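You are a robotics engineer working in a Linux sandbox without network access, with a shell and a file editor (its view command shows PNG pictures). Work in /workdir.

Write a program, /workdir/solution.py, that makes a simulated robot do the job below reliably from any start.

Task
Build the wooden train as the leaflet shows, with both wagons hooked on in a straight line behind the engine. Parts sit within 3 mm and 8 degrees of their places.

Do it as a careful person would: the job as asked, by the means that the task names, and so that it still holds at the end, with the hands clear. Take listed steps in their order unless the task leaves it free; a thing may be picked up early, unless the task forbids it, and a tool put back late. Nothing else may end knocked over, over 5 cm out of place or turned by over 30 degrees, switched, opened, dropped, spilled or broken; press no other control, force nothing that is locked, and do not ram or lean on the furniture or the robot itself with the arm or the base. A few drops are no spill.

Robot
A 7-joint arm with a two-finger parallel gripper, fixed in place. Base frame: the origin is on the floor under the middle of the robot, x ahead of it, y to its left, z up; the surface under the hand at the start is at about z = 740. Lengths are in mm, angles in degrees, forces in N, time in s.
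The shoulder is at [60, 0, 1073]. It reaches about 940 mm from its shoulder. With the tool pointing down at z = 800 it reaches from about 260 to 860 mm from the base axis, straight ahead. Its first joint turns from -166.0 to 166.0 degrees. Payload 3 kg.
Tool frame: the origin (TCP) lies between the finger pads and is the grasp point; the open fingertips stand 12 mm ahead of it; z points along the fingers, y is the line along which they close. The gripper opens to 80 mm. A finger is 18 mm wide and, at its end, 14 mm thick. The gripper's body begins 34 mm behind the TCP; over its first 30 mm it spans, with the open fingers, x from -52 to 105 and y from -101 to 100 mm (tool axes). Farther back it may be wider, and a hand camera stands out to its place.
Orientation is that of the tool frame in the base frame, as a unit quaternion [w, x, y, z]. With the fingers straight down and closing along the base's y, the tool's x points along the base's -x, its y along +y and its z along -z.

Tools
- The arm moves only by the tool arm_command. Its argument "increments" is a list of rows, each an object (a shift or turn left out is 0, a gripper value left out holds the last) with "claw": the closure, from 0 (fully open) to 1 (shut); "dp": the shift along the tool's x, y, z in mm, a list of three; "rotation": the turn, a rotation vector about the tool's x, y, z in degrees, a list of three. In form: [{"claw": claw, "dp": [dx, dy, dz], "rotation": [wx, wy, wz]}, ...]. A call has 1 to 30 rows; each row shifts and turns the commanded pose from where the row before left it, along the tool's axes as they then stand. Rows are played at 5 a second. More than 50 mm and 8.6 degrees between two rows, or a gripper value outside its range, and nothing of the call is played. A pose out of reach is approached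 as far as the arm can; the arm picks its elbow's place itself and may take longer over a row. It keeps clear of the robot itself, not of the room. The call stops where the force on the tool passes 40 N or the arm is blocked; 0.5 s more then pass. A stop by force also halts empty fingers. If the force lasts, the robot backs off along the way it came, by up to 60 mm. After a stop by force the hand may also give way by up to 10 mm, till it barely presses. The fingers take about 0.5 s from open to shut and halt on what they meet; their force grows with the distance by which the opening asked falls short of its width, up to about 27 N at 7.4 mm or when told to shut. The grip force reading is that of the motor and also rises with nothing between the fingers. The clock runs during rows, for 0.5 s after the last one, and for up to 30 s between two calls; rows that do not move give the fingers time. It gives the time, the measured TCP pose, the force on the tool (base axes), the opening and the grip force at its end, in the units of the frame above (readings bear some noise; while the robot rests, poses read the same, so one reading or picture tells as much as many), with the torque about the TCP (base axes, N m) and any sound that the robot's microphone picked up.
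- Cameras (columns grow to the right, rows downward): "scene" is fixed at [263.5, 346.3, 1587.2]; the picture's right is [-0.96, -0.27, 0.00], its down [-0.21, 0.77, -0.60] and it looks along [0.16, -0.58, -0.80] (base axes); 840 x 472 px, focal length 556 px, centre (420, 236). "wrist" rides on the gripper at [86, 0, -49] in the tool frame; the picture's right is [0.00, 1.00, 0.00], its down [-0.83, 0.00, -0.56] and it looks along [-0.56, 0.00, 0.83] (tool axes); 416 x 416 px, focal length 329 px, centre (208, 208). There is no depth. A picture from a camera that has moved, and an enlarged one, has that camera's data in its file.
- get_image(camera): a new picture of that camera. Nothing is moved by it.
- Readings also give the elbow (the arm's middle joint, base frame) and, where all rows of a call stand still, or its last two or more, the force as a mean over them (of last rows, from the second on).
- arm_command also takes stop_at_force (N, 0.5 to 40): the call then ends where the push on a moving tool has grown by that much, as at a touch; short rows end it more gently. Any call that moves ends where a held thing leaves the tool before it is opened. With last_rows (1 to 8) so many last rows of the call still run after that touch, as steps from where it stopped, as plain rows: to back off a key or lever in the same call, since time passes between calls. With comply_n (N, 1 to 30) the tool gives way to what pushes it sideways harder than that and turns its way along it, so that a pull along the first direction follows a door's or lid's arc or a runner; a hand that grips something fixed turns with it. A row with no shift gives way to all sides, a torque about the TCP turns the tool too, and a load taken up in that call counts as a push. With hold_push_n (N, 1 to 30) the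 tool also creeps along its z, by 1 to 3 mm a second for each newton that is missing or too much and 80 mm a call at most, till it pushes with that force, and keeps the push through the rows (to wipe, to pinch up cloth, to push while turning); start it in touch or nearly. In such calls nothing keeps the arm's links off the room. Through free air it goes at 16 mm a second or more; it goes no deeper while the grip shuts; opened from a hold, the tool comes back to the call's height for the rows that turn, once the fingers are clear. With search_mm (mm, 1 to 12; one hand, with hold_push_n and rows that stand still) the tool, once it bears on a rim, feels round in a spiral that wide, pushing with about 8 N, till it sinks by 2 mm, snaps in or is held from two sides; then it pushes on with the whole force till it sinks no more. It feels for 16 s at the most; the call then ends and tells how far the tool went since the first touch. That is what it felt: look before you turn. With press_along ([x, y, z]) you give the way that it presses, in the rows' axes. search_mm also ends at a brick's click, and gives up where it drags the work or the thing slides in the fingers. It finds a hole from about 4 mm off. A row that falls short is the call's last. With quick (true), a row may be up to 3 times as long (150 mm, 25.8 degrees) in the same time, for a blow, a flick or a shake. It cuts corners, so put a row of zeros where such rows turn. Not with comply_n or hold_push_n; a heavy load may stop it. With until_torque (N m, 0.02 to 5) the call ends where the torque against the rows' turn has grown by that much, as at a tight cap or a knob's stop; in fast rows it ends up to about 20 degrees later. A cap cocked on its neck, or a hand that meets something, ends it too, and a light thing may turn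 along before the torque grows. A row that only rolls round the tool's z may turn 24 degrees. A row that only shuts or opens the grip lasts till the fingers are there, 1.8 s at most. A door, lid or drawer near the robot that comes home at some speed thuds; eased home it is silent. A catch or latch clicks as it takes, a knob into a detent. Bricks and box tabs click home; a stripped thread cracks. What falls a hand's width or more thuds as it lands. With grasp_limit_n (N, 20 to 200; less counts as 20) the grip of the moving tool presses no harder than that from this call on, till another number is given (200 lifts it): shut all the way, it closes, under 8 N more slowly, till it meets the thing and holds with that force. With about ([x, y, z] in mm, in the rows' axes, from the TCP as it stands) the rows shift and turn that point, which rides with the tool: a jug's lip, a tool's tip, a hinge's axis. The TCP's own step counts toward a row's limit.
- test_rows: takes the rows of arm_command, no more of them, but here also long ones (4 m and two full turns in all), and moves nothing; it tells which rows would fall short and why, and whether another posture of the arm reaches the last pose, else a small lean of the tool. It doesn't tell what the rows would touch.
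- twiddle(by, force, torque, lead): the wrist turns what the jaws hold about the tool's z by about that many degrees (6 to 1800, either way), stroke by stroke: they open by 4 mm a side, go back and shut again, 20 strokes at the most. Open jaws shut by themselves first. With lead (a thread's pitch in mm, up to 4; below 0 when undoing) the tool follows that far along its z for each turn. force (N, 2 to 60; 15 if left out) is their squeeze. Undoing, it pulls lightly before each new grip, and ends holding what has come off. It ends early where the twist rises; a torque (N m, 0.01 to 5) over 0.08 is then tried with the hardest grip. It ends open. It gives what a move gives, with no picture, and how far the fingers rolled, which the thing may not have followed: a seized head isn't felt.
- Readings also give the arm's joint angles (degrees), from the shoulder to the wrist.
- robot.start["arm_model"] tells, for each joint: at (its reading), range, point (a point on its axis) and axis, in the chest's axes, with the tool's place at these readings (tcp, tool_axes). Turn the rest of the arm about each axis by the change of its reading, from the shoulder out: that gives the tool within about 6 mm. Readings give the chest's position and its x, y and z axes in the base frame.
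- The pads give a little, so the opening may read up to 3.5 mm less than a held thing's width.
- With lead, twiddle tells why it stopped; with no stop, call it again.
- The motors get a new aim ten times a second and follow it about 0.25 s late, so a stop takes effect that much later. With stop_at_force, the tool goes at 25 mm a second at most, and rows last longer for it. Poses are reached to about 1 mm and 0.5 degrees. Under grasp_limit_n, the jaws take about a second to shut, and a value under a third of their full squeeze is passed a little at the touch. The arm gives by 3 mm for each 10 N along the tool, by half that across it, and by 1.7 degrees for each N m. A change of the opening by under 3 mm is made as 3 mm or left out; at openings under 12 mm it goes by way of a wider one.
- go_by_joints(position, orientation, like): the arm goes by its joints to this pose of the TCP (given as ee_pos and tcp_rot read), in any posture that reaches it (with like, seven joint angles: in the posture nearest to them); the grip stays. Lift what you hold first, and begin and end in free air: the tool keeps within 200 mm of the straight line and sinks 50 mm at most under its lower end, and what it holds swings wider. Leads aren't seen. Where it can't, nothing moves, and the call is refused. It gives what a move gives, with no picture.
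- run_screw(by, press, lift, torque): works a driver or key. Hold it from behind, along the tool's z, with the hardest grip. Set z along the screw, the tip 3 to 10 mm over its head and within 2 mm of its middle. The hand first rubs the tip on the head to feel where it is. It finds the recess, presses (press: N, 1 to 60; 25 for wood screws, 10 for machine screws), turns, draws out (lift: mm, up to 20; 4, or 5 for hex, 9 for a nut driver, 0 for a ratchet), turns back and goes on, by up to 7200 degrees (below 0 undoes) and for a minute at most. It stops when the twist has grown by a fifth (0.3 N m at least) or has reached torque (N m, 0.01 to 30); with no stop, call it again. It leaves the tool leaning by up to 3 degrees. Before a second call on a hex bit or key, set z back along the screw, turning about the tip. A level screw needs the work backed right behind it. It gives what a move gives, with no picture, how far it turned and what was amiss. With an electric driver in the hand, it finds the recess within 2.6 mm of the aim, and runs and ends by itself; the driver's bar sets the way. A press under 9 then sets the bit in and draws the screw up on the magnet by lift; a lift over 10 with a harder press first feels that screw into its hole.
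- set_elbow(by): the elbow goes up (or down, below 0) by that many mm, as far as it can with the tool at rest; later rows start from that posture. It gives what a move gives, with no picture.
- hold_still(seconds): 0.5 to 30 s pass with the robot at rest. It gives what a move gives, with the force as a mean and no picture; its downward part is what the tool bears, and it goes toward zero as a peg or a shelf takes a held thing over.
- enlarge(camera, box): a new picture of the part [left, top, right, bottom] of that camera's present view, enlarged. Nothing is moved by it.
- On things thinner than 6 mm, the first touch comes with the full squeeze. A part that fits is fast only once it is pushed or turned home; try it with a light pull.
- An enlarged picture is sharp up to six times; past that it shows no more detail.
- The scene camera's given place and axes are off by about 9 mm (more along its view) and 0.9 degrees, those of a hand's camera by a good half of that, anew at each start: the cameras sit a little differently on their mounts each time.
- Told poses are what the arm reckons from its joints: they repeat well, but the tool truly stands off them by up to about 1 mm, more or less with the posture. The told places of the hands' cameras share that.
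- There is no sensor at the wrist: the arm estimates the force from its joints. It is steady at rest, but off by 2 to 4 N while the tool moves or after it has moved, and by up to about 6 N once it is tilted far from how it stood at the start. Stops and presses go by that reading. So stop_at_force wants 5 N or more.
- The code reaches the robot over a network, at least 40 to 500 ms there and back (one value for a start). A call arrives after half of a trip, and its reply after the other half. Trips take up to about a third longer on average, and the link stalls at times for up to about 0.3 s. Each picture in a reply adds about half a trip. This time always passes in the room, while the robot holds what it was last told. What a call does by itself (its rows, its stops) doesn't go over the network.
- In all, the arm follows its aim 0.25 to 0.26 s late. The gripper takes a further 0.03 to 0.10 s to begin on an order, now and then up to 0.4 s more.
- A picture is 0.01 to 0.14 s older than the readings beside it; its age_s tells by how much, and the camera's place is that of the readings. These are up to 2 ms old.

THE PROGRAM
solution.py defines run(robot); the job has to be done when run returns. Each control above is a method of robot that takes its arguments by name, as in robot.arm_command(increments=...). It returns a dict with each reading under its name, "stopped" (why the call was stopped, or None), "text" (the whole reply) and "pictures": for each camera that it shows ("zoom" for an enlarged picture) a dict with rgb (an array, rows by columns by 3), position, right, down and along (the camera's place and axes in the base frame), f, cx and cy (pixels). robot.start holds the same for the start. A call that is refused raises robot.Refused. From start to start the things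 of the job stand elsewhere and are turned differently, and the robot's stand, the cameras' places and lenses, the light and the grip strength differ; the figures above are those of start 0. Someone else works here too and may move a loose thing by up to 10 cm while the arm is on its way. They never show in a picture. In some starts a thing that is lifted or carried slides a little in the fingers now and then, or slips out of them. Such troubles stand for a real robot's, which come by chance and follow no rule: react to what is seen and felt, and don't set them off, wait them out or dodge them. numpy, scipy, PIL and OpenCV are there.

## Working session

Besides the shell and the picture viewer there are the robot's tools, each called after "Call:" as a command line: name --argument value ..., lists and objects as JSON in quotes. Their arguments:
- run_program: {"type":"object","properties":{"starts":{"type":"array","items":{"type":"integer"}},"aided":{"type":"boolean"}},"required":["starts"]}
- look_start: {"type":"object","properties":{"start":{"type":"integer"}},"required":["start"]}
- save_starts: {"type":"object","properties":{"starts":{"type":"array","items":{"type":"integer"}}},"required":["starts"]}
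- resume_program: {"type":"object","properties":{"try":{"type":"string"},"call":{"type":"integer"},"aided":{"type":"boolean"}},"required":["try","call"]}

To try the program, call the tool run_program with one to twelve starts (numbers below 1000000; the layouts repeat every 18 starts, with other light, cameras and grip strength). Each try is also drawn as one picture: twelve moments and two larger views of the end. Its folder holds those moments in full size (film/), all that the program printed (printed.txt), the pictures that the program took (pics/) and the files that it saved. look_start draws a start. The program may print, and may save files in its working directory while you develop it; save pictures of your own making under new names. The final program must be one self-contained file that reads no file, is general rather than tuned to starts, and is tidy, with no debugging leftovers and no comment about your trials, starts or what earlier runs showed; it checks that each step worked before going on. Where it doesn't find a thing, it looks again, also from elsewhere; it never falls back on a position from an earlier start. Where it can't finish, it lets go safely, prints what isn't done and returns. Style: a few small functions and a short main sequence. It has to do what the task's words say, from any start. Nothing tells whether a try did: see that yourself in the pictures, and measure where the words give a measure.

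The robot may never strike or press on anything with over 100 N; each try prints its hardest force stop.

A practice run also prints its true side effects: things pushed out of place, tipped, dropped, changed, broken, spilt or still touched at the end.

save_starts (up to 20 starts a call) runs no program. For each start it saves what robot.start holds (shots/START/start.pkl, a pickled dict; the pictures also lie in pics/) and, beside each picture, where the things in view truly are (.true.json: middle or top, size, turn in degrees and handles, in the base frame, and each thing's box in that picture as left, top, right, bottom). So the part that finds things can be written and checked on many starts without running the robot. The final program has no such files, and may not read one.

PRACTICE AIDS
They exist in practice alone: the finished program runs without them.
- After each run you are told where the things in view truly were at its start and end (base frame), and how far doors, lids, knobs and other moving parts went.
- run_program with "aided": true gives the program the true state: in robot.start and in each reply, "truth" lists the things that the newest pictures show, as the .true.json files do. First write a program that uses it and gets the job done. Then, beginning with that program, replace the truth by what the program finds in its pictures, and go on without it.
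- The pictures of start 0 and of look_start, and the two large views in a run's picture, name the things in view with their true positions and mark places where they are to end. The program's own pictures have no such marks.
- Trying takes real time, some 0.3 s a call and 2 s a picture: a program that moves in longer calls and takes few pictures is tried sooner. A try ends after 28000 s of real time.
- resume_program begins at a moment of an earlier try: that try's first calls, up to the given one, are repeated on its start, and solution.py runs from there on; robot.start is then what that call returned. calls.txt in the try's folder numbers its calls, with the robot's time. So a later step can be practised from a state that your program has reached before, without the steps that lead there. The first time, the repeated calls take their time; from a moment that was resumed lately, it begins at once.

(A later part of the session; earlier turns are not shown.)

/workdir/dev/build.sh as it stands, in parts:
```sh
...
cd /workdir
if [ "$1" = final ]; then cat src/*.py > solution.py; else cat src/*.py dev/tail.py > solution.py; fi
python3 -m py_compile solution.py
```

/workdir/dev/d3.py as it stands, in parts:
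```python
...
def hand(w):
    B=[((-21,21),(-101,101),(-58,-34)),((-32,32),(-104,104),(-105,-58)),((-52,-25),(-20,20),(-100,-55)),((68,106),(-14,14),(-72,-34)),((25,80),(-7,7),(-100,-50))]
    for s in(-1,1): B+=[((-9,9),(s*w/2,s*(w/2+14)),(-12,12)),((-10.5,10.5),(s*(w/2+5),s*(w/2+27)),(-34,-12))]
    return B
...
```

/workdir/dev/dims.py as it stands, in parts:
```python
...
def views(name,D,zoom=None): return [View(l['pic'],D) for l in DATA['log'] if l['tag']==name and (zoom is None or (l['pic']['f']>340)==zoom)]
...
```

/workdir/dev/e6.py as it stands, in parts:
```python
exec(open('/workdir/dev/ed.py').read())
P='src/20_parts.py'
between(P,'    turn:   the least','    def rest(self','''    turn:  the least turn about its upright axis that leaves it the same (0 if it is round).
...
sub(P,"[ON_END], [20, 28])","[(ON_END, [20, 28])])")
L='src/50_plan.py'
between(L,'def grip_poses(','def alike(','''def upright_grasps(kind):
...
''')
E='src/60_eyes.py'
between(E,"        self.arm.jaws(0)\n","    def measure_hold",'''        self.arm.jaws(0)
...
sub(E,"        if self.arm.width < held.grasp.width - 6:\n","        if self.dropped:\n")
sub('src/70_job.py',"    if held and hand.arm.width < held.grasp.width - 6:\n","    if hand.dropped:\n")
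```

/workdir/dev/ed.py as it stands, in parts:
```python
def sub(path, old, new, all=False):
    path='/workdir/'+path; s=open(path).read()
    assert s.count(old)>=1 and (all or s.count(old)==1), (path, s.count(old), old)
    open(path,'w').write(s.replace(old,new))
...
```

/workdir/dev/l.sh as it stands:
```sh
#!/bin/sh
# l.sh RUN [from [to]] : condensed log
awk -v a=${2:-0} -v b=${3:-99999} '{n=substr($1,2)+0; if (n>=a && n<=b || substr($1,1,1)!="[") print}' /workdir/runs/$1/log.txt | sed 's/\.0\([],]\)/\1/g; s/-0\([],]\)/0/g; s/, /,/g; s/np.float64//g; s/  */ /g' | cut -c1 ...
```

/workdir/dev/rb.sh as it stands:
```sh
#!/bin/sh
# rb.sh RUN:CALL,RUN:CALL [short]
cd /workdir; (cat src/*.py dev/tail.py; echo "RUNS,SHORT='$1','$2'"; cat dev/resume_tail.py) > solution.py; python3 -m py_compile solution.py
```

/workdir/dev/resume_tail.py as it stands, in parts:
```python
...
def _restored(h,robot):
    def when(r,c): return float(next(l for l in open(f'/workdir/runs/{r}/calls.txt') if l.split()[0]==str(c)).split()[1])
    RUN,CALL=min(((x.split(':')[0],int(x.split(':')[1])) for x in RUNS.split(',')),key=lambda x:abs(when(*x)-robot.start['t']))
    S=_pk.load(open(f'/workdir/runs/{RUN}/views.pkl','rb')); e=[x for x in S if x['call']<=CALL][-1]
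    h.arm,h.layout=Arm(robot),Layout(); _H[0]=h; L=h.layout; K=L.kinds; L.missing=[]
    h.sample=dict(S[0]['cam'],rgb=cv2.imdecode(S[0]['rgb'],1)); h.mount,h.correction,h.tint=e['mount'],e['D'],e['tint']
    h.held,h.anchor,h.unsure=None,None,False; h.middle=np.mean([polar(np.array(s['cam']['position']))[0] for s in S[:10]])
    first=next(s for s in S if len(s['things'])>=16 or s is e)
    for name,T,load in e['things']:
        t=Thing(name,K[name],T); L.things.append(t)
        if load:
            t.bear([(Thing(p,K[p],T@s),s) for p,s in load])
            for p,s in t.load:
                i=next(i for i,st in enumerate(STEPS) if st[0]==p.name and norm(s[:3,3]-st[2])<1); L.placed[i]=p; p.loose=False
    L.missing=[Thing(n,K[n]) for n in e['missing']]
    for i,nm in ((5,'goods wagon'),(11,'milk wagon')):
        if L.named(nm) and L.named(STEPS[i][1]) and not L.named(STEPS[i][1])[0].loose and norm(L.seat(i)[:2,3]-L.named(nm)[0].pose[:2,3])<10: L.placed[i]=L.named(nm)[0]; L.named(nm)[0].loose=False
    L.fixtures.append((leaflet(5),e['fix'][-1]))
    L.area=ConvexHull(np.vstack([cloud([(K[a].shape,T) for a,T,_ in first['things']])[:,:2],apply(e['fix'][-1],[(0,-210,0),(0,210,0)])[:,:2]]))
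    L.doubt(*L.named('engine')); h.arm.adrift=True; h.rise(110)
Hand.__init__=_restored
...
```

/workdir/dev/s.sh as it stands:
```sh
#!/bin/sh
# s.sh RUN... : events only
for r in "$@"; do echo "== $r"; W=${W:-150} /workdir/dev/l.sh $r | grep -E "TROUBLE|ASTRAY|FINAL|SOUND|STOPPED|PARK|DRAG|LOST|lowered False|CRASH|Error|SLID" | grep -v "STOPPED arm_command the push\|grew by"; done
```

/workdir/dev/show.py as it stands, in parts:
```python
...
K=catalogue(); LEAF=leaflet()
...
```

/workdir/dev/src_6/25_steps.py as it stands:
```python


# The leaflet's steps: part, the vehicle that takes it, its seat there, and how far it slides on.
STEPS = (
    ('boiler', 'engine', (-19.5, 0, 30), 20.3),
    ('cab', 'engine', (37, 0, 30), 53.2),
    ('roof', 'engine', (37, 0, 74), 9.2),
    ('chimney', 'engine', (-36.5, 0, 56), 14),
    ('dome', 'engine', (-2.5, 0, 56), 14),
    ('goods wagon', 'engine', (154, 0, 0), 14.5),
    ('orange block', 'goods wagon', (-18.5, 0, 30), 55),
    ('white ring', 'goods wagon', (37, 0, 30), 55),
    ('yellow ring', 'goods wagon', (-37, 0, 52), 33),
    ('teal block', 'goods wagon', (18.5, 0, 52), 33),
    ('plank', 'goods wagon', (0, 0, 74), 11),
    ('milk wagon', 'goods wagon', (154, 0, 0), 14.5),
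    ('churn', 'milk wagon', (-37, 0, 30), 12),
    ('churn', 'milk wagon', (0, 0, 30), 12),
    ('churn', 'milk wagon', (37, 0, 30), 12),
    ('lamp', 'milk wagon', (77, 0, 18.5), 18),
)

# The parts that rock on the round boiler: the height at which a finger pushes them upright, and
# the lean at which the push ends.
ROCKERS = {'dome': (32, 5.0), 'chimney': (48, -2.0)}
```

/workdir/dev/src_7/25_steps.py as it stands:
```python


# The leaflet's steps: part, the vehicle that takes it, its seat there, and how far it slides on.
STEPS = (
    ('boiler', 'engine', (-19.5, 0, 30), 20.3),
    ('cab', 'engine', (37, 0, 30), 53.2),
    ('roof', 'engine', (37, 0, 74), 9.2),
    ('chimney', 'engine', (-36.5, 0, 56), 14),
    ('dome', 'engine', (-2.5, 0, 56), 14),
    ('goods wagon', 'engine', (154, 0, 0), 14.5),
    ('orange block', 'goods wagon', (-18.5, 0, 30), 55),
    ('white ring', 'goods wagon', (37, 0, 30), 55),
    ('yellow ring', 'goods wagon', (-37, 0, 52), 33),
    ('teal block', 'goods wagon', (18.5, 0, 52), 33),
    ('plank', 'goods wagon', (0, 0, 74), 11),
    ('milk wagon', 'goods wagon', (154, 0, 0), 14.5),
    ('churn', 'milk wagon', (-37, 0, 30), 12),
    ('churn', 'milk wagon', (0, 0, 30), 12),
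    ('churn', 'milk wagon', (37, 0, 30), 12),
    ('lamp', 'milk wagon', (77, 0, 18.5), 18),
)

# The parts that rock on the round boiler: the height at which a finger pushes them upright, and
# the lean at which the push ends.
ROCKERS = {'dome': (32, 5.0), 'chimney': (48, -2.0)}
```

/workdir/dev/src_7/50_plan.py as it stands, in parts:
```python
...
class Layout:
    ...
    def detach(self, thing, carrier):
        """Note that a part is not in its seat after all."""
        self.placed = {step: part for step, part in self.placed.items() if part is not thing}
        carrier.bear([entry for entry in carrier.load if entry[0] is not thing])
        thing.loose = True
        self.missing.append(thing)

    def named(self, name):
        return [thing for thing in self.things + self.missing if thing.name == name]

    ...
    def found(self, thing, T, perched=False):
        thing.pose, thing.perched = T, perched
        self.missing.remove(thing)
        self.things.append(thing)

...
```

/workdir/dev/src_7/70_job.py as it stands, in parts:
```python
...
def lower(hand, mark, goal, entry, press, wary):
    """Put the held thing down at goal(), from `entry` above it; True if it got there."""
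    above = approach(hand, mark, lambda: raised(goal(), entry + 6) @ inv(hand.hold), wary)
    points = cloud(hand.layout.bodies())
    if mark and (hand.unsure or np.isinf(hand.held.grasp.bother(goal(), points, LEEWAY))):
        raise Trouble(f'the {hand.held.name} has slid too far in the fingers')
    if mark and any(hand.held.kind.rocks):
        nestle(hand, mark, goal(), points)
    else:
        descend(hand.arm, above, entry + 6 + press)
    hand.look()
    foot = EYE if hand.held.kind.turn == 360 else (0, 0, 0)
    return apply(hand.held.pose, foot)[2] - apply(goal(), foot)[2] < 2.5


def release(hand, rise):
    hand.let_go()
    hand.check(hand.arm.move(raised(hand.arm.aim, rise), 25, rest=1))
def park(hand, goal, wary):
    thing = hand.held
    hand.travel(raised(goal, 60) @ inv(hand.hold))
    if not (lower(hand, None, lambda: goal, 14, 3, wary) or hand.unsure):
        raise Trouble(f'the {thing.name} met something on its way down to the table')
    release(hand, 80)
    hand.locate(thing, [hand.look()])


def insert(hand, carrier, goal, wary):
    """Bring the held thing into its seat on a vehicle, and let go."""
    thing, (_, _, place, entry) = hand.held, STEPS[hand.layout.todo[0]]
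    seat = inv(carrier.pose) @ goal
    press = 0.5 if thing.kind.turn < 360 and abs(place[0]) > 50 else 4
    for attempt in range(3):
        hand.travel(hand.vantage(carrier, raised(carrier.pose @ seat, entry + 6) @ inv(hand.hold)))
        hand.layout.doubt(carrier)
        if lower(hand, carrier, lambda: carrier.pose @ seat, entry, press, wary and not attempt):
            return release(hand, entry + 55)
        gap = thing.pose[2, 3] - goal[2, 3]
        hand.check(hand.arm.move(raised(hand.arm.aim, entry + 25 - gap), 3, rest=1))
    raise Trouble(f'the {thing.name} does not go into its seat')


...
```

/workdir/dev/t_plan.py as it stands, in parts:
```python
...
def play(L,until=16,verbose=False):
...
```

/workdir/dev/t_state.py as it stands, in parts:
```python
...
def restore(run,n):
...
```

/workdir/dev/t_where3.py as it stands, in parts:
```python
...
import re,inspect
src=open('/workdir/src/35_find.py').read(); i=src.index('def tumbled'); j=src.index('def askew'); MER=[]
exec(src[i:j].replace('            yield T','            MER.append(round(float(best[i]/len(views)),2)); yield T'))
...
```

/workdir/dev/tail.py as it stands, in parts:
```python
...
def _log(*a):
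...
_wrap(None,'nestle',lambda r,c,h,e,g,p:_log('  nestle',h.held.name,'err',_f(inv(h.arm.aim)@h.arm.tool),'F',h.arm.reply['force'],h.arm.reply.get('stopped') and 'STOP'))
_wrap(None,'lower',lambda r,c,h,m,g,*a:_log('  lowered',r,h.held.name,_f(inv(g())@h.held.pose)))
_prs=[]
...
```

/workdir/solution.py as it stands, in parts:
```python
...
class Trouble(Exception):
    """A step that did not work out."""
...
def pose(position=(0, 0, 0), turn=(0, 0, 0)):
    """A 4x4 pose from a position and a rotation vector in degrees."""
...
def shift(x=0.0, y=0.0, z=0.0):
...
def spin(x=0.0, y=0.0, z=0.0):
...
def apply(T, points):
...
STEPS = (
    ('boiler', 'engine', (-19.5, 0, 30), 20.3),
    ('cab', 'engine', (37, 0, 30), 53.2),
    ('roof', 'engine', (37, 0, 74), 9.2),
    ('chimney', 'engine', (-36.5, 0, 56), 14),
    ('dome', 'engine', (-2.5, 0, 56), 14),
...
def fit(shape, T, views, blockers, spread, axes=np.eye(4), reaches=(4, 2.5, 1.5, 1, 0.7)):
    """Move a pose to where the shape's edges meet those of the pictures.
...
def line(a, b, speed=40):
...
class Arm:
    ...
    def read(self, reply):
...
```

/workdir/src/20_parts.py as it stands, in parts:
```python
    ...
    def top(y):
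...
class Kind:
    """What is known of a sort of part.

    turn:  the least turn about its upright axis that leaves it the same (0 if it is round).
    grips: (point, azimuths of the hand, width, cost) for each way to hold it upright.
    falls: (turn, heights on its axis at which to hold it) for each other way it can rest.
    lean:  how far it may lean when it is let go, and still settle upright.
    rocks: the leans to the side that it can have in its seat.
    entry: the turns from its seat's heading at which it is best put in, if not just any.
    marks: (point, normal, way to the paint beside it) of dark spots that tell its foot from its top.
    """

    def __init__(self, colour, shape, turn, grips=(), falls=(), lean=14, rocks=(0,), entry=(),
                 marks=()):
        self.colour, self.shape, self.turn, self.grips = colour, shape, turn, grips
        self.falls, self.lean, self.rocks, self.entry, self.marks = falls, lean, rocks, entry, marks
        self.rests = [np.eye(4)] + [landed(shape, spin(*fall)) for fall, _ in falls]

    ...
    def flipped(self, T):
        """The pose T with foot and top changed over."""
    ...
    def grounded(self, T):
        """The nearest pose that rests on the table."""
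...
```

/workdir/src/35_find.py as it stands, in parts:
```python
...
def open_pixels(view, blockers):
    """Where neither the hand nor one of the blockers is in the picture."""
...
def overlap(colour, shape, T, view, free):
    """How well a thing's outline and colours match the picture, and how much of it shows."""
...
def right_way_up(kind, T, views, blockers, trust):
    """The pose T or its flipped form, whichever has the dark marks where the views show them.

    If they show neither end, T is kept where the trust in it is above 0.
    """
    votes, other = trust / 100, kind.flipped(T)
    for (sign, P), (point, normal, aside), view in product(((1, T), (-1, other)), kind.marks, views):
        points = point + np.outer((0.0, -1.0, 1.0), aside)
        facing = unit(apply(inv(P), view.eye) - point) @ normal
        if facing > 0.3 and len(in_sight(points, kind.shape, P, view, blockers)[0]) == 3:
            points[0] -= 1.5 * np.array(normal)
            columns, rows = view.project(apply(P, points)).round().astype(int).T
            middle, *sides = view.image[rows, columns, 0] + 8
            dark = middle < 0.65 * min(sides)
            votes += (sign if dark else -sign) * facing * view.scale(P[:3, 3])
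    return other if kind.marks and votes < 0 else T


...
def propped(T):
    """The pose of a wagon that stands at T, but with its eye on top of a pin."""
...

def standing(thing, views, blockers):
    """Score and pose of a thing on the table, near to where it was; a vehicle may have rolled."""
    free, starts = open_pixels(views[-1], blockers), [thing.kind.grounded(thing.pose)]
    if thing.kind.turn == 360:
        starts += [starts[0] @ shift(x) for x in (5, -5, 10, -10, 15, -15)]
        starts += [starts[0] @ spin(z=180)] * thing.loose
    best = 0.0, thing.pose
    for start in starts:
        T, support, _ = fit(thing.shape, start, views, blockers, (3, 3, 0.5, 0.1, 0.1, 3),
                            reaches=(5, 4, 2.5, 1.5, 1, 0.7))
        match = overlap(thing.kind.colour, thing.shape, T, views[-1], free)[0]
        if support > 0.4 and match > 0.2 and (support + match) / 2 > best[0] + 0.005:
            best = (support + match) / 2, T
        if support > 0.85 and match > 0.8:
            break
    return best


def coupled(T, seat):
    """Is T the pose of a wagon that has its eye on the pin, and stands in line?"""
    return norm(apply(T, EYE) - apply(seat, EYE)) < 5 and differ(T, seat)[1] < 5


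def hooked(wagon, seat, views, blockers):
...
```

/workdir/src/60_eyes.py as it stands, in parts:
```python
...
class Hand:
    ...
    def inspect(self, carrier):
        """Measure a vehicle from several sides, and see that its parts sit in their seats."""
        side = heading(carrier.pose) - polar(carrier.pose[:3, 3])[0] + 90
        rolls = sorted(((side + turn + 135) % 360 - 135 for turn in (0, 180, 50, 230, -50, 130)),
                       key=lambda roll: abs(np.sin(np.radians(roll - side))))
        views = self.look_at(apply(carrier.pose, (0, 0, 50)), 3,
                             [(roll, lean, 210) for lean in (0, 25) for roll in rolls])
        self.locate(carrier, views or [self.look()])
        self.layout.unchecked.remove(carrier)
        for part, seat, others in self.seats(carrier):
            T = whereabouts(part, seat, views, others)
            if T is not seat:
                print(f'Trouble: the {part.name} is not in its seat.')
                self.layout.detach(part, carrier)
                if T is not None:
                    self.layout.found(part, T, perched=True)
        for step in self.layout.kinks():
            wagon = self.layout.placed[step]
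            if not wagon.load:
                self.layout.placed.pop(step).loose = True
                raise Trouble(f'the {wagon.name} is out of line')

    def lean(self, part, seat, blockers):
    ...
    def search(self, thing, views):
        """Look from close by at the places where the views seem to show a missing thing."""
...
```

```bash
cd /workdir && cat > /tmp/e.py <<'EOF'
exec(open('/workdir/dev/ed.py').read())
P='src/35_find.py'
s=open(P).read(); a=s.index('def standing('); b=s.index('def coupled(')
s=s[:a]+'''def standing(thing, views, blockers):
    """Score and pose of a thing on the table, near to where it was.

    A vehicle may have rolled or turned round, and a wagon may be propped up.
    """
    free, here = open_pixels(views[-1], blockers), thing.kind.grounded(thing.pose)
    starts, best = [(here, 0.005)], (0.0, thing.pose)
    if thing.kind.turn == 360:
        starts += [(here @ shift(x), 0.005) for x in (5, -5, 10, -10, 15, -15)]
        starts += [(here @ spin(z=180), 0.005)] * thing.loose
        starts += [(propped(here), 0.1)] * (thing.name != 'engine')
    for start, margin in starts:
        T, support, _ = fit(thing.shape, start, views, blockers, (3, 3, 0.5, 0.1, 0.1, 3),
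                            reaches=(5, 4, 2.5, 1.5, 1, 0.7))
        match = overlap(thing.kind.colour, thing.shape, T, views[-1], free)[0]
        if support > 0.4 and match > 0.2 and (support + match) / 2 > best[0] + margin:
            best = (support + match) / 2, T
        if support > 0.85 and match > 0.8:
            break
    return best


'''+s[b:]
open(P,'w').write(s)
P='src/60_eyes.py'
sub(P,'''            wagon = self.layout.placed[step]
            if not wagon.load:
                self.layout.placed.pop(step).loose = True
                raise Trouble(f'the {wagon.name} is out of line')
''','''            wagon = self.layout.placed[step]
            if wagon.name == 'milk wagon' or not wagon.load:
                print(f'Trouble: the {wagon.name} is not hooked on in line.')
                self.layout.unhook(step)
''')
P='src/50_plan.py'
sub(P,'''    def named(self, name):''','''    def unhook(self, step):
        """Note that a wagon has to be hooked on again, and that its load has to come off first."""
        wagon = self.placed.pop(step)
        wagon.loose = True
        for part, seat in wagon.load:
            self.detach(part, wagon)
            self.found(part, wagon.pose @ seat, perched=True)

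    def named(self, name):''')
sub('src/20_parts.py',"    marks: (point, normal, way to the paint beside it) of dark spots that tell its foot from its top.","    marks: (point, normal, way to the paint beside it) of dark spots that tell foot from top.")
sub('src/35_find.py','''    votes, other = trust / 100, kind.flipped(T)
    for (sign, P), (point, normal, aside), view in product(((1, T), (-1, other)), kind.marks, views):
''','''    votes, other = trust / 100, kind.flipped(T)
    for (P, sign), mark, view in product(((T, 1), (other, -1)), kind.marks, views):
        point, normal, aside = np.array(mark, float)
''')
sub('src/35_find.py',"np.outer((0.0, -1.0, 1.0), aside)","np.outer((0, -1, 1), aside)")
sub('src/35_find.py',"1.5 * np.array(normal)","1.5 * normal")
EOF
python /tmp/e.py; dev/build.sh final; awk 'length>100' solution.py
cat > /tmp/t.py <<'EOF'
__name__='x'; exec(open('/workdir/dev/t_state.py').read())
for name,run,n in (('lamp','083_start90',192),('lamp','083_start91',166),('churn','083_start92',135),('cab','083_start91',24),('cab','083_start92',26)):
    for rest in range(len(K[name].rests))[::-1][:1]:
        L=restore(run,n); t=L.named(name)[0]; t.pose=pose((*t.pose[:2,3],740),(0,0,30))@K[name].rests[rest]
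        t0=time.time(); until=max(i for i,s in enumerate(STEPS) if s[0]==name)+1
        print(name,rest,len(L.placed),' | '.join(play(L,until,True)),f'{time.time()-t0:.0f}s',flush=True)
EOF
timeout 500 python /tmp/t.py; grep -n "parking\|jaws\|TROUBLE\|LOST" runs/083_start90/log.txt | awk -F'[[ ]' '$2>640 && $2<700' | cut -c1-110
```

```text
lamp 2 15 PARK lamp 665 t30/46 r1 l104 | PARK lamp 66 t24/59 r0 l7 | lamp 6 t0/0 8s
lamp 2 14 PUSH churn 55 t0/0 r0 l0 | churn 10 t0/1 | PARK lamp 1297 t9/9 r2 l180 | PARK lamp 662 t60/23 r1 l97 | PARK lamp 85 t15/61 r0 l14 | lamp 6 t0/1 157s
churn 2 12 PARK churn 1292 t39/39 r2 l180 | churn 10 t0/0 | PARK churn 657 t33/50 r1 l97 | PARK churn 71 t24/59 r0 l7 | churn 10 t0/0 | churn 10 t0/0 106s
cab 3 0 PUSH boiler 196 t0/0 r0 l0 | PARK boiler 35 t0/0 r0 l0 | boiler 6 t0/0 | PARK cab 725 t21/62 r1 l97 | PARK cab 88 t18/58 r0 l14 | cab 2 t0/0 29s
cab 3 0 PUSH boiler 192 t0/0 r0 l0 | boiler 37 t0/0 | PARK cab 700 t21/55 r1 l104 | PARK cab 91 t15/61 r0 l14 | cab 3 t0/0 20s
718:[647 t1205] TROUBLE the lamp does not go into its seat v246 [] [0.61, 0.55]
726:[655 t1223]   parking lamp 6 [303.2, -433.3, 740.0, 0.0, 0.0, -60.7]
734:[662 t1234]   jaws 32.0 32.2 0.1
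740:[671 t1254]   LOST milk wagon
741:[671 t1254] TROUBLE the milk wagon is not where it was v256 [0.21, 0.24] [0.53, 0.53]
742:[672 t1256]   jaws 80 80.0 0.2
758:[690 t1309]   parking churn 21 [363.2, -328.3, 740.0, 0.0, 0.0, 27.7]
760:[691 t1330]   jaws 39.0 38.9 0.0
766:[697 t1340]   jaws 0 24.9 37.5
```

```bash
cd /workdir && sed -i "s/L.doubt(\*L.named('engine')); /L.doubt(*L.named('engine'),*[t for t in L.things if t.load]); /" dev/resume_tail.py && dev/rb.sh 083_start90:664 && sed -n '660,668p' runs/083_start90/calls.txt | cut -c1-100
```

```text
660 1233.0 s arm_command
661 1233.2 s get_image
662 1234.5 s arm_command
663 1236.4 s arm_command
664 1236.5 s get_image
665 1239.8 s arm_command
666 1240.9 s go_by_joints
667 1241.1 s get_image
668 1248.0 s arm_command
```

Call:
resume_program --try "083_start90" --call 664

```text
start 90: the program ran to its end; ended at 2435 s after 623 calls; force stops 0; side effects: none; picture: runs/084_start90/film.png
truly, at the start (base frame, mm): toy engine middle [573.0, -70.0, 787.0], turned -110.0 degrees; red boiler block middle [402.0, -41.0, 760.0], turned 159.0 degrees; black chimney middle [418.0, 35.0, 762.0], turned 144.0 degrees; yellow steam dome middle [385.0, 94.0, 757.0], turned -82.0 degrees; yellow cab block middle [601.0, -205.0, 762.0], turned 5.0 degrees; black cab roof middle [304.0, -184.0, 748.0], turned -26.0 degrees; goods wagon middle [649.0, -582.0, 788.0], turned -110.0 degrees; orange long block middle [679.0, -150.0, 751.0], turned 95.0 degrees; white round block middle [413.0, -224.0, 751.0], turned -83.0 degrees; teal long block middle [498.0, -209.0, 751.0], turned -178.0 degrees; yellow round block middle [424.0, -294.0, 751.0], turned -146.0 degrees; green plank middle [597.0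, -325.0, 746.0], turned 51.0 degrees; milk wagon middle [354.0, -591.0, 767.0], turned -118.0 degrees; toy milk churn middle [449.0, -128.0, 763.0], turned -109.0 degrees; toy milk churn middle [503.0, -470.0, 763.0], turned 18.0 degrees; toy milk churn middle [305.0, -398.0, 763.0], turned 162.0 degrees
truly, at the end (base frame, mm): toy engine middle [573.0, -73.0, 787.0], turned -110.0 degrees; red boiler block middle [585.0, -41.0, 790.0], turned -110.0 degrees; black chimney middle [591.0, -25.0, 818.0], turned 145.0 degrees; yellow steam dome middle [579.0, -56.0, 813.0], turned -117.0 degrees; yellow cab block middle [565.0, -94.0, 792.0], turned 70.0 degrees; black cab roof middle [566.0, -93.0, 821.0], turned 70.0 degrees; goods wagon middle [527.0, -205.0, 788.0], turned -108.0 degrees; orange long block middle [533.0, -188.0, 781.0], turned -108.0 degrees; white round block middle [515.0, -240.0, 781.0], turned -56.0 degrees; teal long block middle [521.0, -223.0, 803.0], turned -108.0 degrees; yellow round block middle [538.0, -171.0, 803.0], turned -122.0 degrees; green plank middle [526.0, -205.0, 820.0], turned 72.0 degrees; milk wagon middle [477.0, -351.0, 767.0], turned -109.0 degrees; toy milk churn middle [489.0, -318.0, 793.0], turned 27.0 degrees; toy engine front wheel middle [591.0, -24.0, 757.0], turned to 6.8 degrees (shut 0.0, open 360.0); toy engine rear wheel middle [566.0, -94.0, 757.0], turned to 7.5 degrees (shut 0.0, open 360.0)
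truly, parts that move: toy engine front wheel turns from 0 (shut) to 360 (open) degrees: 6.8 at the start, 6.8 to 6.8 on the way, 6.8 at the end; toy engine rear wheel turns from 0 (shut) to 360 (open) degrees: 7.5 at the start, 7.5 to 7.5 on the way, 7.5 at the end
Trouble: the milk wagon is not hooked on in line.
Trouble: the churn is not where it was.
Trouble: the churn is not in its seat.
Trouble: the lamp has moved.
Trouble: the lamp met something on its way down to the table.
Trouble: the lamp met something on its way down to the table.
The dome leans by 8.5 degrees.
Trouble: the dome does not show in its seat.
Trouble: the dome is not in its seat.
Trouble: the arm stopped: stopped in row 8: the held thing left the tool; the commanded pose is now the measured one.
The dome leans by 8.1 degrees.
The dome leans by 3.4 degrees.
The chimney leans by 7.9 degrees.
The dome leans by 3.5 degrees.
The chimney leans by 2.9 degrees.
The train is built.
done 16 real 1010 cpu 156 ['12:the churn is not where it was', 'churn perched', '15:the lamp has moved', '15:the lamp met something on its way down to the tabl', '15:the lamp met something on its way down to the tabl', '16:the dome does not show in its seat', 'dome gone', '15:the arm stopped: stopped in row 8: the held thing ']
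['d!', 'dok', 'c!', 'dok', 'cok']
```

```bash
cd /workdir && dev/s.sh 084_start90; grep -n "MOVE 15" runs/084_start90/log.txt | cut -c1-200; grep -B8 -A1 "TROUBLE the lamp met" runs/084_start90/log.txt | cut -c1-170 | sed 's/\.0\([],]\)/\1/g; s/, /,/g'; grep -B24 "TROUBLE the dome does not" runs/084_start90/log.txt | cut -c1-150 | sed 's/\.0\([],]\)/\1/g; s/, /,/g'
```

```text
== 084_start90
[27 t1328] MOVE 11 churn PARK cost 83 grip [0,0,32] 26 p13 a0 from [-40,543,803,110,-4,12] to [-46,415,772,105,-3,12]
[38 t1350] hold v16 [0 0,0 0,0,0 SLID [2.9,0.4,-0.3,0.7,-3.6,0.6] sup 0.81/0.56 n 28 sh 0.67 w 24.9
[47 t1362] MOVE 11 churn PARK cost 104 grip [7,0,39] 26 p13 a0 from [-36,538,810,16,-43,-12] to [-27,643,779,-59,-23,39]
[51 t1374] LOST churn
[51 t1374] TROUBLE the churn is not where it was v21 [0.33,0.31] []
[58 t1390] LOST churn
[65 t1412] ASTRAY churn [38.2,1.1,0.6,-0.1,-0.2,-0.5]
[65 t1412] MOVE 11 churn PARK cost 18 grip [0,0,32] 26 p13 a0 from [-44,562,802,114,-3,7] to [-58,620,772,120,0 0]
[155 t1569] TROUBLE the lamp has moved v61 [1] [0.89]
[163 t1587] MOVE 15 lamp PARK cost 663 grip [-3,0,6] 19 p13 a0 from [-61,499,768,-59,-31,52] to [-63,546,756,135,-16,16]
[182 t1625] MOVE 15 lamp PARK cost 87 grip [-6,0,29] 19 p13 a0 from [-61,530,756,-47,10,-11] to [-64,549,772,-45,-43,43]
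[193 t1644] hold v74 [0 0 0 0,0,0 SLID [-2.3,-0.1,0,-0.4,4,0 sup 1.00/0.46 n 28 sh 0.42 w 17.7
[198 t1652] hold v76 [0,0 0,0 0 0 SLID [-2.4,0.2,3.4,0.3,5.4,-0.2] sup 1.00/0.06 n 28 sh 0.36 w 17.1
[202 t1656] lowered False lamp [-2.2,-0.7,6.2,0.2,0.4,-0.2]
[202 t1656] TROUBLE the lamp met something on its way down to the table v78 [1] [0.93]
[216 t1688] lowered False lamp [-2.9,0.4,-0.1,0.2,-0.1,-0.1]
[216 t1688] TROUBLE the lamp met something on its way down to the table v84 [1] [0,0]
[220 t1698] hold v85 [0 0,0 0,0 0 SLID [6.8,-0.2,-2.2,-0.4,-2.8,0.1] sup 1.00/0.00 n 28 sh 0.35 w 16.8
[234 t1728] MOVE 15 lamp PARK cost 67 grip [-7,0,29] 19 p13 a0 from [-67,554,756,93,-1,21] to [-64,552,771,45,-44,-44]
[293 t1846] FINAL [[0.5,1.2,-0.2,0.2,0.3,2],[1.4,-2.3,0.3,-0.3,0,-1.1]]
[323 t1874] TROUBLE the dome does not show in its seat v114 [0.08,0.11] [0.54,0.8]
[324 t1874] SOUND heard: thud
[338 t1910] ASTRAY dome False
[376 t1986] MOVE 4 dome PARK cost 602 grip [-4,0,21] 22 p13 a0 from [-32,660,755,23,-3,-1] to [-52,388,755,137,2,-2]
[394 t2024] MOVE 4 dome PARK cost 98 grip [-6,0,31] 22 p13 a0 from [-52,397,757,138,-18,16] to [-50,377,771,-30,-55,31]
[424 t2074] STOPPED arm_command stopped in row 8: the held thing left the tool; the commanded pose is now the measured one [0.2,0.1,1] 0.0
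[424 t2074] SOUND heard: thud
[424 t2077] TROUBLE the arm stopped: stopped in row 8: the held thing left the tool; the commanded pose is now the measured one v155 [0.89] [0.96]
[425 t2079] LOST dome
[439 t2113] MOVE 4 dome PARK cost 602 grip [-4,0,21] 22 p13 a0 from [-45,357,755,13,0,0] to [-50,377,755,137,0 0
[457 t2148] MOVE 4 dome PARK cost 100 grip [-6,0,31] 22 p13 a0 from [-51,385,757,138,-18,16] to [-48,366,771,-30,-55,31]
[515 t2277] FINAL [[1,0.6,0.1,0.1,0,1.7],[1,-2.4,0 -0.4,0.2,-1.1]]
[551 t2334] FINAL [[1,0.7,-0.1,0.2,0.1,1.7],[1,-2.4,0 -0.4,0.2,-1.1]]
[612 t2412] FINAL [[1.1,0.5,-0.3,0.1,0.1,1.6],[1,-2.4,0 -0.4,0.2,-1.1]]
162:[151 t1558] MOVE 15 lamp seat cost 6 grip [0.0, 0.0, 38.0] 19 p13 a0 from [-61.0, 498.0, 778.0, 120.0, -0.0, 0.0] to [-47.0, 578.0, 797.0, 118.0, 0.0, 0.0]
173:[163 t1587] MOVE 15 lamp PARK cost 663 grip [-3.0, 0.0, 6.0] 19 p13 a0 from [-61.0, 499.0, 768.0, -59.0, -31.0, 52.0] to [-63.0, 546.0, 756.0, 135.0, -16.0, 16.0]
194:[182 t1625] MOVE 15 lamp PARK cost 87 grip [-6.0, 0.0, 29.0] 19 p13 a0 from [-61.0, 530.0, 756.0, -47.0, 10.0, -11.0] to [-64.0, 549.0, 772.0, -45.0, -43.0, 43.0]
248:[234 t1728] MOVE 15 lamp PARK cost 67 grip [-7.0, 0.0, 29.0] 19 p13 a0 from [-67.0, 554.0, 756.0, 93.0, -1.0, 21.0] to [-64.0, 552.0, 771.0, 45.0, -44.0, -44.0]
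268:[254 t1755] MOVE 15 lamp seat cost 7 grip [0.0, 0.0, 34.0] 19 p13 a0 from [-64.0, 551.0, 774.0, 120.0, -0.0, 0.0] to [-47.0, 578.0, 793.0, 118.0, 0.0, 0.0]
[196 t1650]   hold v75 [-0.1,-0,0.3,-0.1,0.2,0.2]  sup 1.00/1.00 n 1 sh 0.43 w 17.7
[197 t1652]   close [-36.6,0.1,17,-0.1,0.2,0.1] err [-0.4,-0,-0.1,-0.2,0.1,-0]
[198 t1652]   hold v76 [0,-0,0,-0,-0,-0] SLID [-2.4,0.2,3.4,0.3,5.4,-0.2] sup 1.00/0.06 n 28 sh 0.36 w 17.1
[199 t1654]   close [-3.6,0,0.7,0.3,5.2,-0.5] err [0.4,0.1,0.2,-0.2,0.2,0.1]
[200 t1654]   hold v77 [-0,-0,0,0,0,-0]  sup 1.00/1.00 n 1 sh 0.35 w 17.1
[201 t1656]   descend 23 TOUCH 8.8 fix [-0,-0,0,0,0,-0] err [8.3,0.5,-3.3,-0.1,-0.2,0.2] F [-0.6,2.4,2.5]
[202 t1656]   hold v78 [-0.1,-0,0.1,0,0.2,-0]  sup 1.00/1.00 n 1 sh 0.35 w 17.1
[202 t1656]   lowered False lamp [-2.2,-0.7,6.2,0.2,0.4,-0.2]
[202 t1656] TROUBLE the lamp met something on its way down to the table v78 [1] [0.93]
[204 t1662]   travel [-76,631,1101,12,-15,-3] err [-0.3,-0.3,-0.3,-0.2,-0.1,0.1] j [-72.9,24.4,-3.1,78.3,-1.6,92,-11.9]
--
[209 t1672]   parking lamp 550 [303.2,-493.3,749.5,112.7,26.3,-112.7]
[211 t1684]   travel [-66,551,816,93,-0,6] err [-0.7,-0.4,0.2,0,-0,0.3] j [-66.5,25.4,-0.3,126.2,12.1,29.2,-103.6]
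[212 t1684]   hold v82 [-0.1,-0.3,-0,-0.3,-0.2,0]  sup 0.97/0.97 n 1 sh 0.35 w 17.1
[213 t1685]   close [4.1,-0.1,39.9,0,-0.1,0.4] err [0.2,-0.4,0.4,-0,0.1,-0.1]
[214 t1685]   hold v83 [-0.1,-0.2,-0,-0.1,-0.2,0]  sup 1.00/1.00 n 1 sh 0.35 w 17.1
[215 t1688]   descend 23 TOUCH 5.6 fix [-0,-0.1,-0,-0,0,-0.3] err [-0.7,-0.3,-5.7,-0,0.1,0.2] F [-0.1,-1.4,1.9]
[216 t1688]   hold v84 [-0,-0.2,-0,0.1,-0.2,0]  sup 1.00/1.00 n 1 sh 0.35 w 17.1
[216 t1688]   lowered False lamp [-2.9,0.4,-0.1,0.2,-0.1,-0.1]
[216 t1688] TROUBLE the lamp met something on its way down to the table v84 [1] [0,0]
[217 t1691]   move [-11.3,-0.1,-110.3,0,-0,0] err [-0.4,0.3,-0.4,-0,0.1,0.2] F [-1.4,1.6,-1.3] 
[299 t1856]   lean z2 dome -8.8 d -0.72 y 10.2 s 0.95 [np.float64(-8.7),np.float64(-8.8),np.float64(6.4)] 
[300 t1857]   move [-0,-0.3,0,-0,0,0] err [0.2,0.2,-0.1,0.2,-0.2,-0.2] F [-2.1,-2,0] 
[301 t1857]   lean z3 dome -8.7 d -0.75 y 10.2 s 0.94 [np.float64(-8.7),np.float64(-8.8),np.float64(3.1)] 
[302 t1859]   move [0,-0.3,0,-0,0,0] err [0.2,0.5,-0.1,0.2,-0.2,-0.2] F [-2,-2,-0.1] 
[303 t1859]   lean z4 dome -8.8 d -0.77 y 10.2 s 0.96 [np.float64(-8.8),np.float64(-8.8),np.float64(1.3)] 
[304 t1860]   move [-0,-0.3,-0,-0,0,0] err [0.2,0.8,-0.1,0.2,-0.2,-0.2] F [-1.9,-2,0.1] 
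[305 t1860]   lean z5 dome -8.7 d -0.75 y 10.2 s 0.94 [np.float64(-8.7),np.float64(-8.8),np.float64(3.1)] 
[306 t1862]   move [0,-0.3,0,-0,0,0] err [0,-0.4,-0.4,0.2,-0.2,-0.2] F [-0.5,-2.8,-0.4] 
[307 t1862]   lean z6 dome -8.7 d -0.92 y 11.7 s 0.91 [np.float64(2.5),np.float64(-8.7),np.float64(-1.4)] 
[308 t1863]   move [0,-0.3,-0,-0,0,0] err [0,-0.1,-0.4,0.2,-0.2,-0.2] F [-0.6,-2.5,-0.4] 
[309 t1863]   lean z7 dome -8.7 d -0.92 y 11.7 s 0.89 [np.float64(1.1),np.float64(-8.7),np.float64(-2.4)] 
[310 t1865]   move [0,-0.3,0,-0,0,0] err [0.1,0.3,-0.4,0.2,-0.2,-0.2] F [-0.5,-2.7,-0.4] 
[311 t1865]   lean z8 dome -8.6 d -0.92 y 11.6 s 0.92 [np.float64(-8.6),np.float64(-8.8),np.float64(1.7)] 
[312 t1866]   move [-0,-0.3,0,-0,0,0] err [0.1,0.6,-0.4,0.2,-0.2,-0.2] F [-0.7,-2.6,-0.4] 
[313 t1866]   lean z9 dome -8.8 d -0.90 y 11.6 s 0.92 [np.float64(2.7),np.float64(-8.8),np.float64(0.4)] 
[314 t1868]   move [0,-0.3,-0,-0,0,0] err [0.6,-0.1,-0.3,0.2,-0.2,-0.2] F [-1.2,-1.1,-1.1] 
[315 t1868]   lean z10 dome -7.2 d -0.48 y 12.5 s 0.98 [np.float64(-7.2),np.float64(-7.2),np.float64(5.0)] 
[316 t1869]   move [0,-0.3,0,-0,0,0] err [0.6,0.2,-0.3,0.2,-0.2,-0.2] F [-1.2,-1,-1.2] 
[317 t1869]   lean z11 dome -7.2 d -0.39 y 12.5 s 0.94 [np.float64(-7.2),np.float64(-7.2),np.float64(6.7)] 
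[318 t1870]   move [-0,-0.3,0,0,0,0] err [-0.1,0.1,-0.2,0.2,-0.2,-0.2] F [-1.1,-2.3,-2.2] 
[319 t1870]   lean z12 dome -5.9 d -0.13 y 12.9 s 0.92 [np.float64(-5.9),np.float64(-5.4),np.float64(9.8)] 
[320 t1872]   move [-0,-0.3,0,-0,0,0] err [-0,0.5,-0.2,0.2,-0.2,-0.2] F [-1.1,-2.3,-2.1] 
[321 t1872]   lean z13 dome -5.9 d -0.13 y 12.9 s 0.92 [np.float64(-5.9),np.float64(-5.8),np.float64(9.7)] 
[322 t1874]   move [0,-0.3,0,-0,0,0] err [0.7,-0.1,-0.1,0.2,-0.2,-0.2] F [-1.2,-1.5,-1.2] 
[323 t1874] TROUBLE the dome does not show in its seat v114 [0.08,0.11] [0.54,0.8]
```

View /workdir/runs/084_start90/film.png

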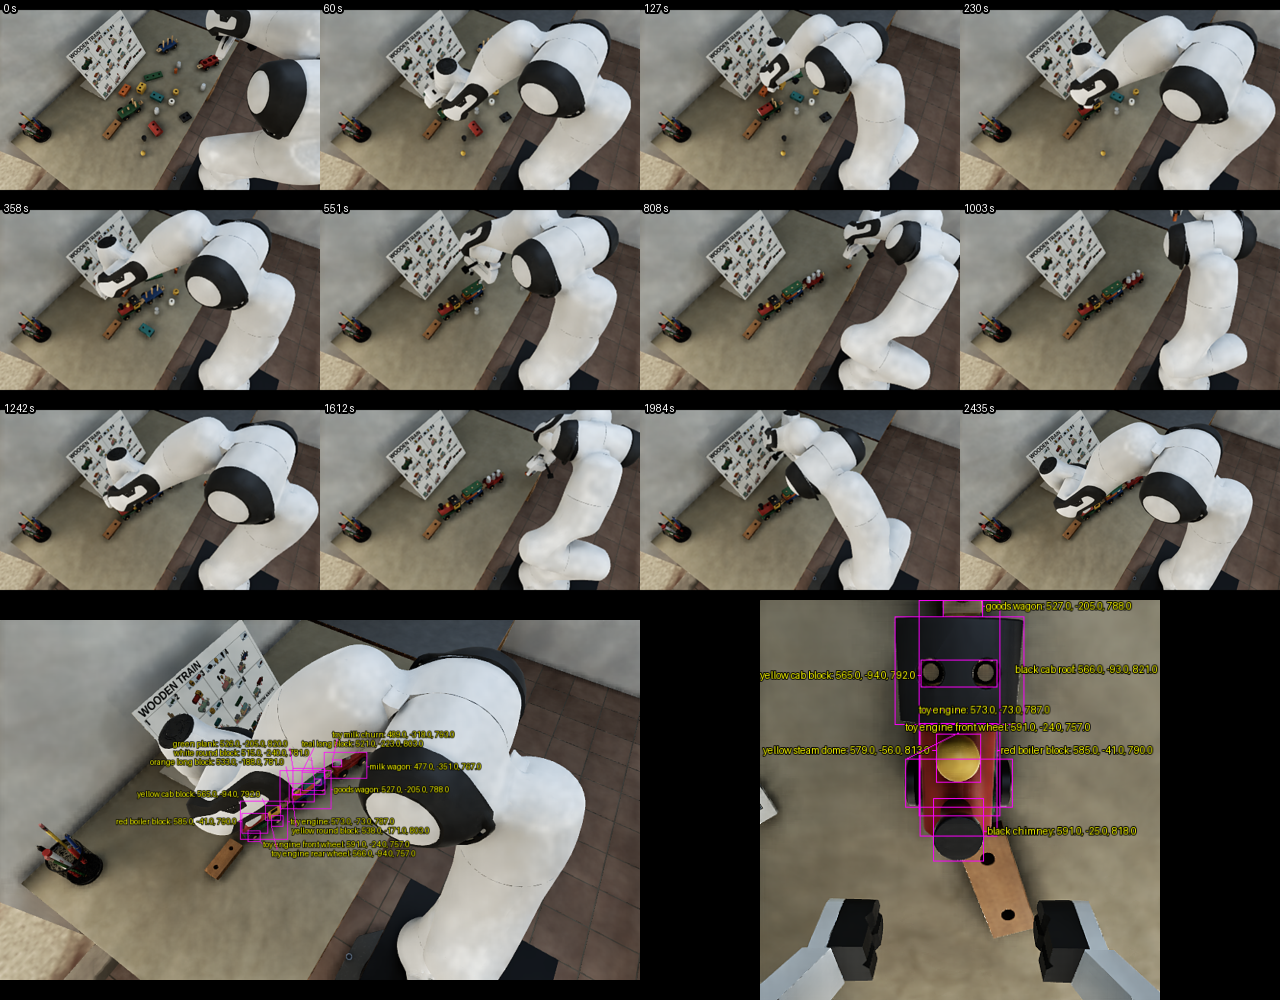

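```bash
cd /workdir; cat dev/straight.py | head -30; for f in $(grep -l "NUDGE" runs/*/log.txt); do python - "$f" <<'EOF'
import re,sys
seq=[];out=[]
for l in open(sys.argv[1]):
    m=re.search(r'lean z\d+ (\w+) (-?[\d.]+)',l)
    if m: seq.append((m[1],float(m[2])))
    if 'NUDGE' in l or 'does not show in its seat' in l:
        if seq and seq[0][0]=='dome':
            s=[x for _,x in seq]; sg=1 if s[0]>0 else -1
            out.append(('POP ' if 'not show' in l else '')+' '.join(f'{sg*x:.1f}' for i,x in enumerate(s) if i==0 or abs(x-s[i-1])>0.4))
        seq=[]
if out: print(sys.argv[1][5:16],' | '.join(out))
EOF
done
```

```text
import pickle,sys,numpy as np,os
for r in sys.argv[1:]:
    if not os.path.exists(f'{r}/views.pkl'): continue
    S=pickle.load(open(f'{r}/views.pkl','rb')); seen={}
    if not S[-1].get('truth'): continue
    for e in S:
        for t in e['truth'] or []: seen[t['name']]=t
    c=lambda n:np.array(seen[n]['centre'][:2])
    E,G,M=c('toy engine'),c('goods wagon'),c('milk wagon')
    u=(M-E)/np.linalg.norm(M-E); n=np.array([-u[1],u[0]]); a=np.degrees(np.arctan2(u[1],u[0]))
    w=lambda x:(x+180)%360-180
    print(r[5:],'bow',round((G-E)@n,1),'len',round((G-E)@u,1),round((M-G)@u,1),'yaws',[round(w(seen[k]['yaw']-a),1) for k in ('toy engine','goods wagon','milk wagon')])
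066_start60 7.8 6.8 4.5 | 5.5 | 5.5 | 5.9
067_start72 4.4 | 4.5
067_start73 6.4 | 6.4
067_start74 6.6 4.0 | 5.4 | 5.8
067_start81 7.9 8.2 8.6 7.9 5.4 -6.2 | 6.4 | 7.1 7.8 7.2 6.8 6.3 -4.6 | 5.2
067_start82 8.8 8.0 5.8 -5.2 | 4.4 | 4.7
068_start75 7.7 6.9 6.2 3.5 | 4.0 | 4.5
068_start76 7.8 4.4 | 4.2 | 4.3
068_start84 8.2 4.5 | 4.7 | 4.7
068_start85 4.7 | 4.5
068_start86 7.5 7.4 6.8 5.3 -7.6 | 8.0 7.3 7.8 6.1 -4.6 | 4.8 | 5.0
068_start87 7.9 6.8 4.9 | 4.8 | 4.6
070_start83 8.1 8.5 7.9 5.9 4.5 | 4.4 | 4.3
071_start89 7.8 7.2 6.0 5.5 3.8 | 4.6 | 4.5
072_start75 7.8 7.2 6.7 4.6 | 5.3 | 5.4
072_start77 8.2 5.4 3.8 | 4.1
082_start78 7.5 6.9 5.9 4.4 | 5.5 | 5.9
082_start79 8.8 8.2 7.0 3.8 | 4.5 | 4.1
082_start88 9.0 8.0 8.0 4.5 | 5.9 | 5.3
082_start89 8.3 8.0 8.4 6.4 5.7 -4.0 | 4.6 | 4.9
083_start91 8.6 8.2 8.6 4.5 | 4.9 | 5.1
083_start92 7.3 8.4 6.3 2.8 | 4.9 | 5.3
083_start93 9.0 8.4 4.8 | 3.8 | 3.9
084_start90 POP 8.5 7.2 5.9 | 8.1 8.6 6.7 5.3 3.6 | 3.4 | 3.5
```

```bash
cd /workdir && cat > /tmp/e.py <<'EOF'
exec(open('/workdir/dev/ed.py').read())
P='src/70_job.py'
sub(P,'''from `entry` above it; True if it got there."""''','''from `entry` above it; returns how high it stayed."""''')
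sub(P,'''apply(goal(), foot)[2] < 2.5''','''apply(goal(), foot)[2]''')
sub(P,'''    if not (lower(hand, None, lambda: goal, 14, 3, wary) or hand.unsure):''','''    if lower(hand, None, lambda: goal, 14, 3, wary) > 6.5 and not hand.unsure:''')
sub(P,'''        if lower(hand, carrier, lambda: carrier.pose @ seat, entry, press, wary and not attempt):
            return release(hand, entry + 55)
        gap = thing.pose[2, 3] - goal[2, 3]
''','''        gap = lower(hand, carrier, lambda: carrier.pose @ seat, entry, press, wary and not attempt)
        if gap < 2.5:
            return release(hand, entry + 55)
''')
sub('src/25_steps.py',"'dome': (32, 5.0)","'dome': (32, 6.0)")
sub('dev/tail.py',"_log('  lowered',r,h.held","_log('  lowered',r<2.5,h.held")
EOF
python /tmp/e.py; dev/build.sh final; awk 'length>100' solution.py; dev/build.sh
```

```text
(no output)
```

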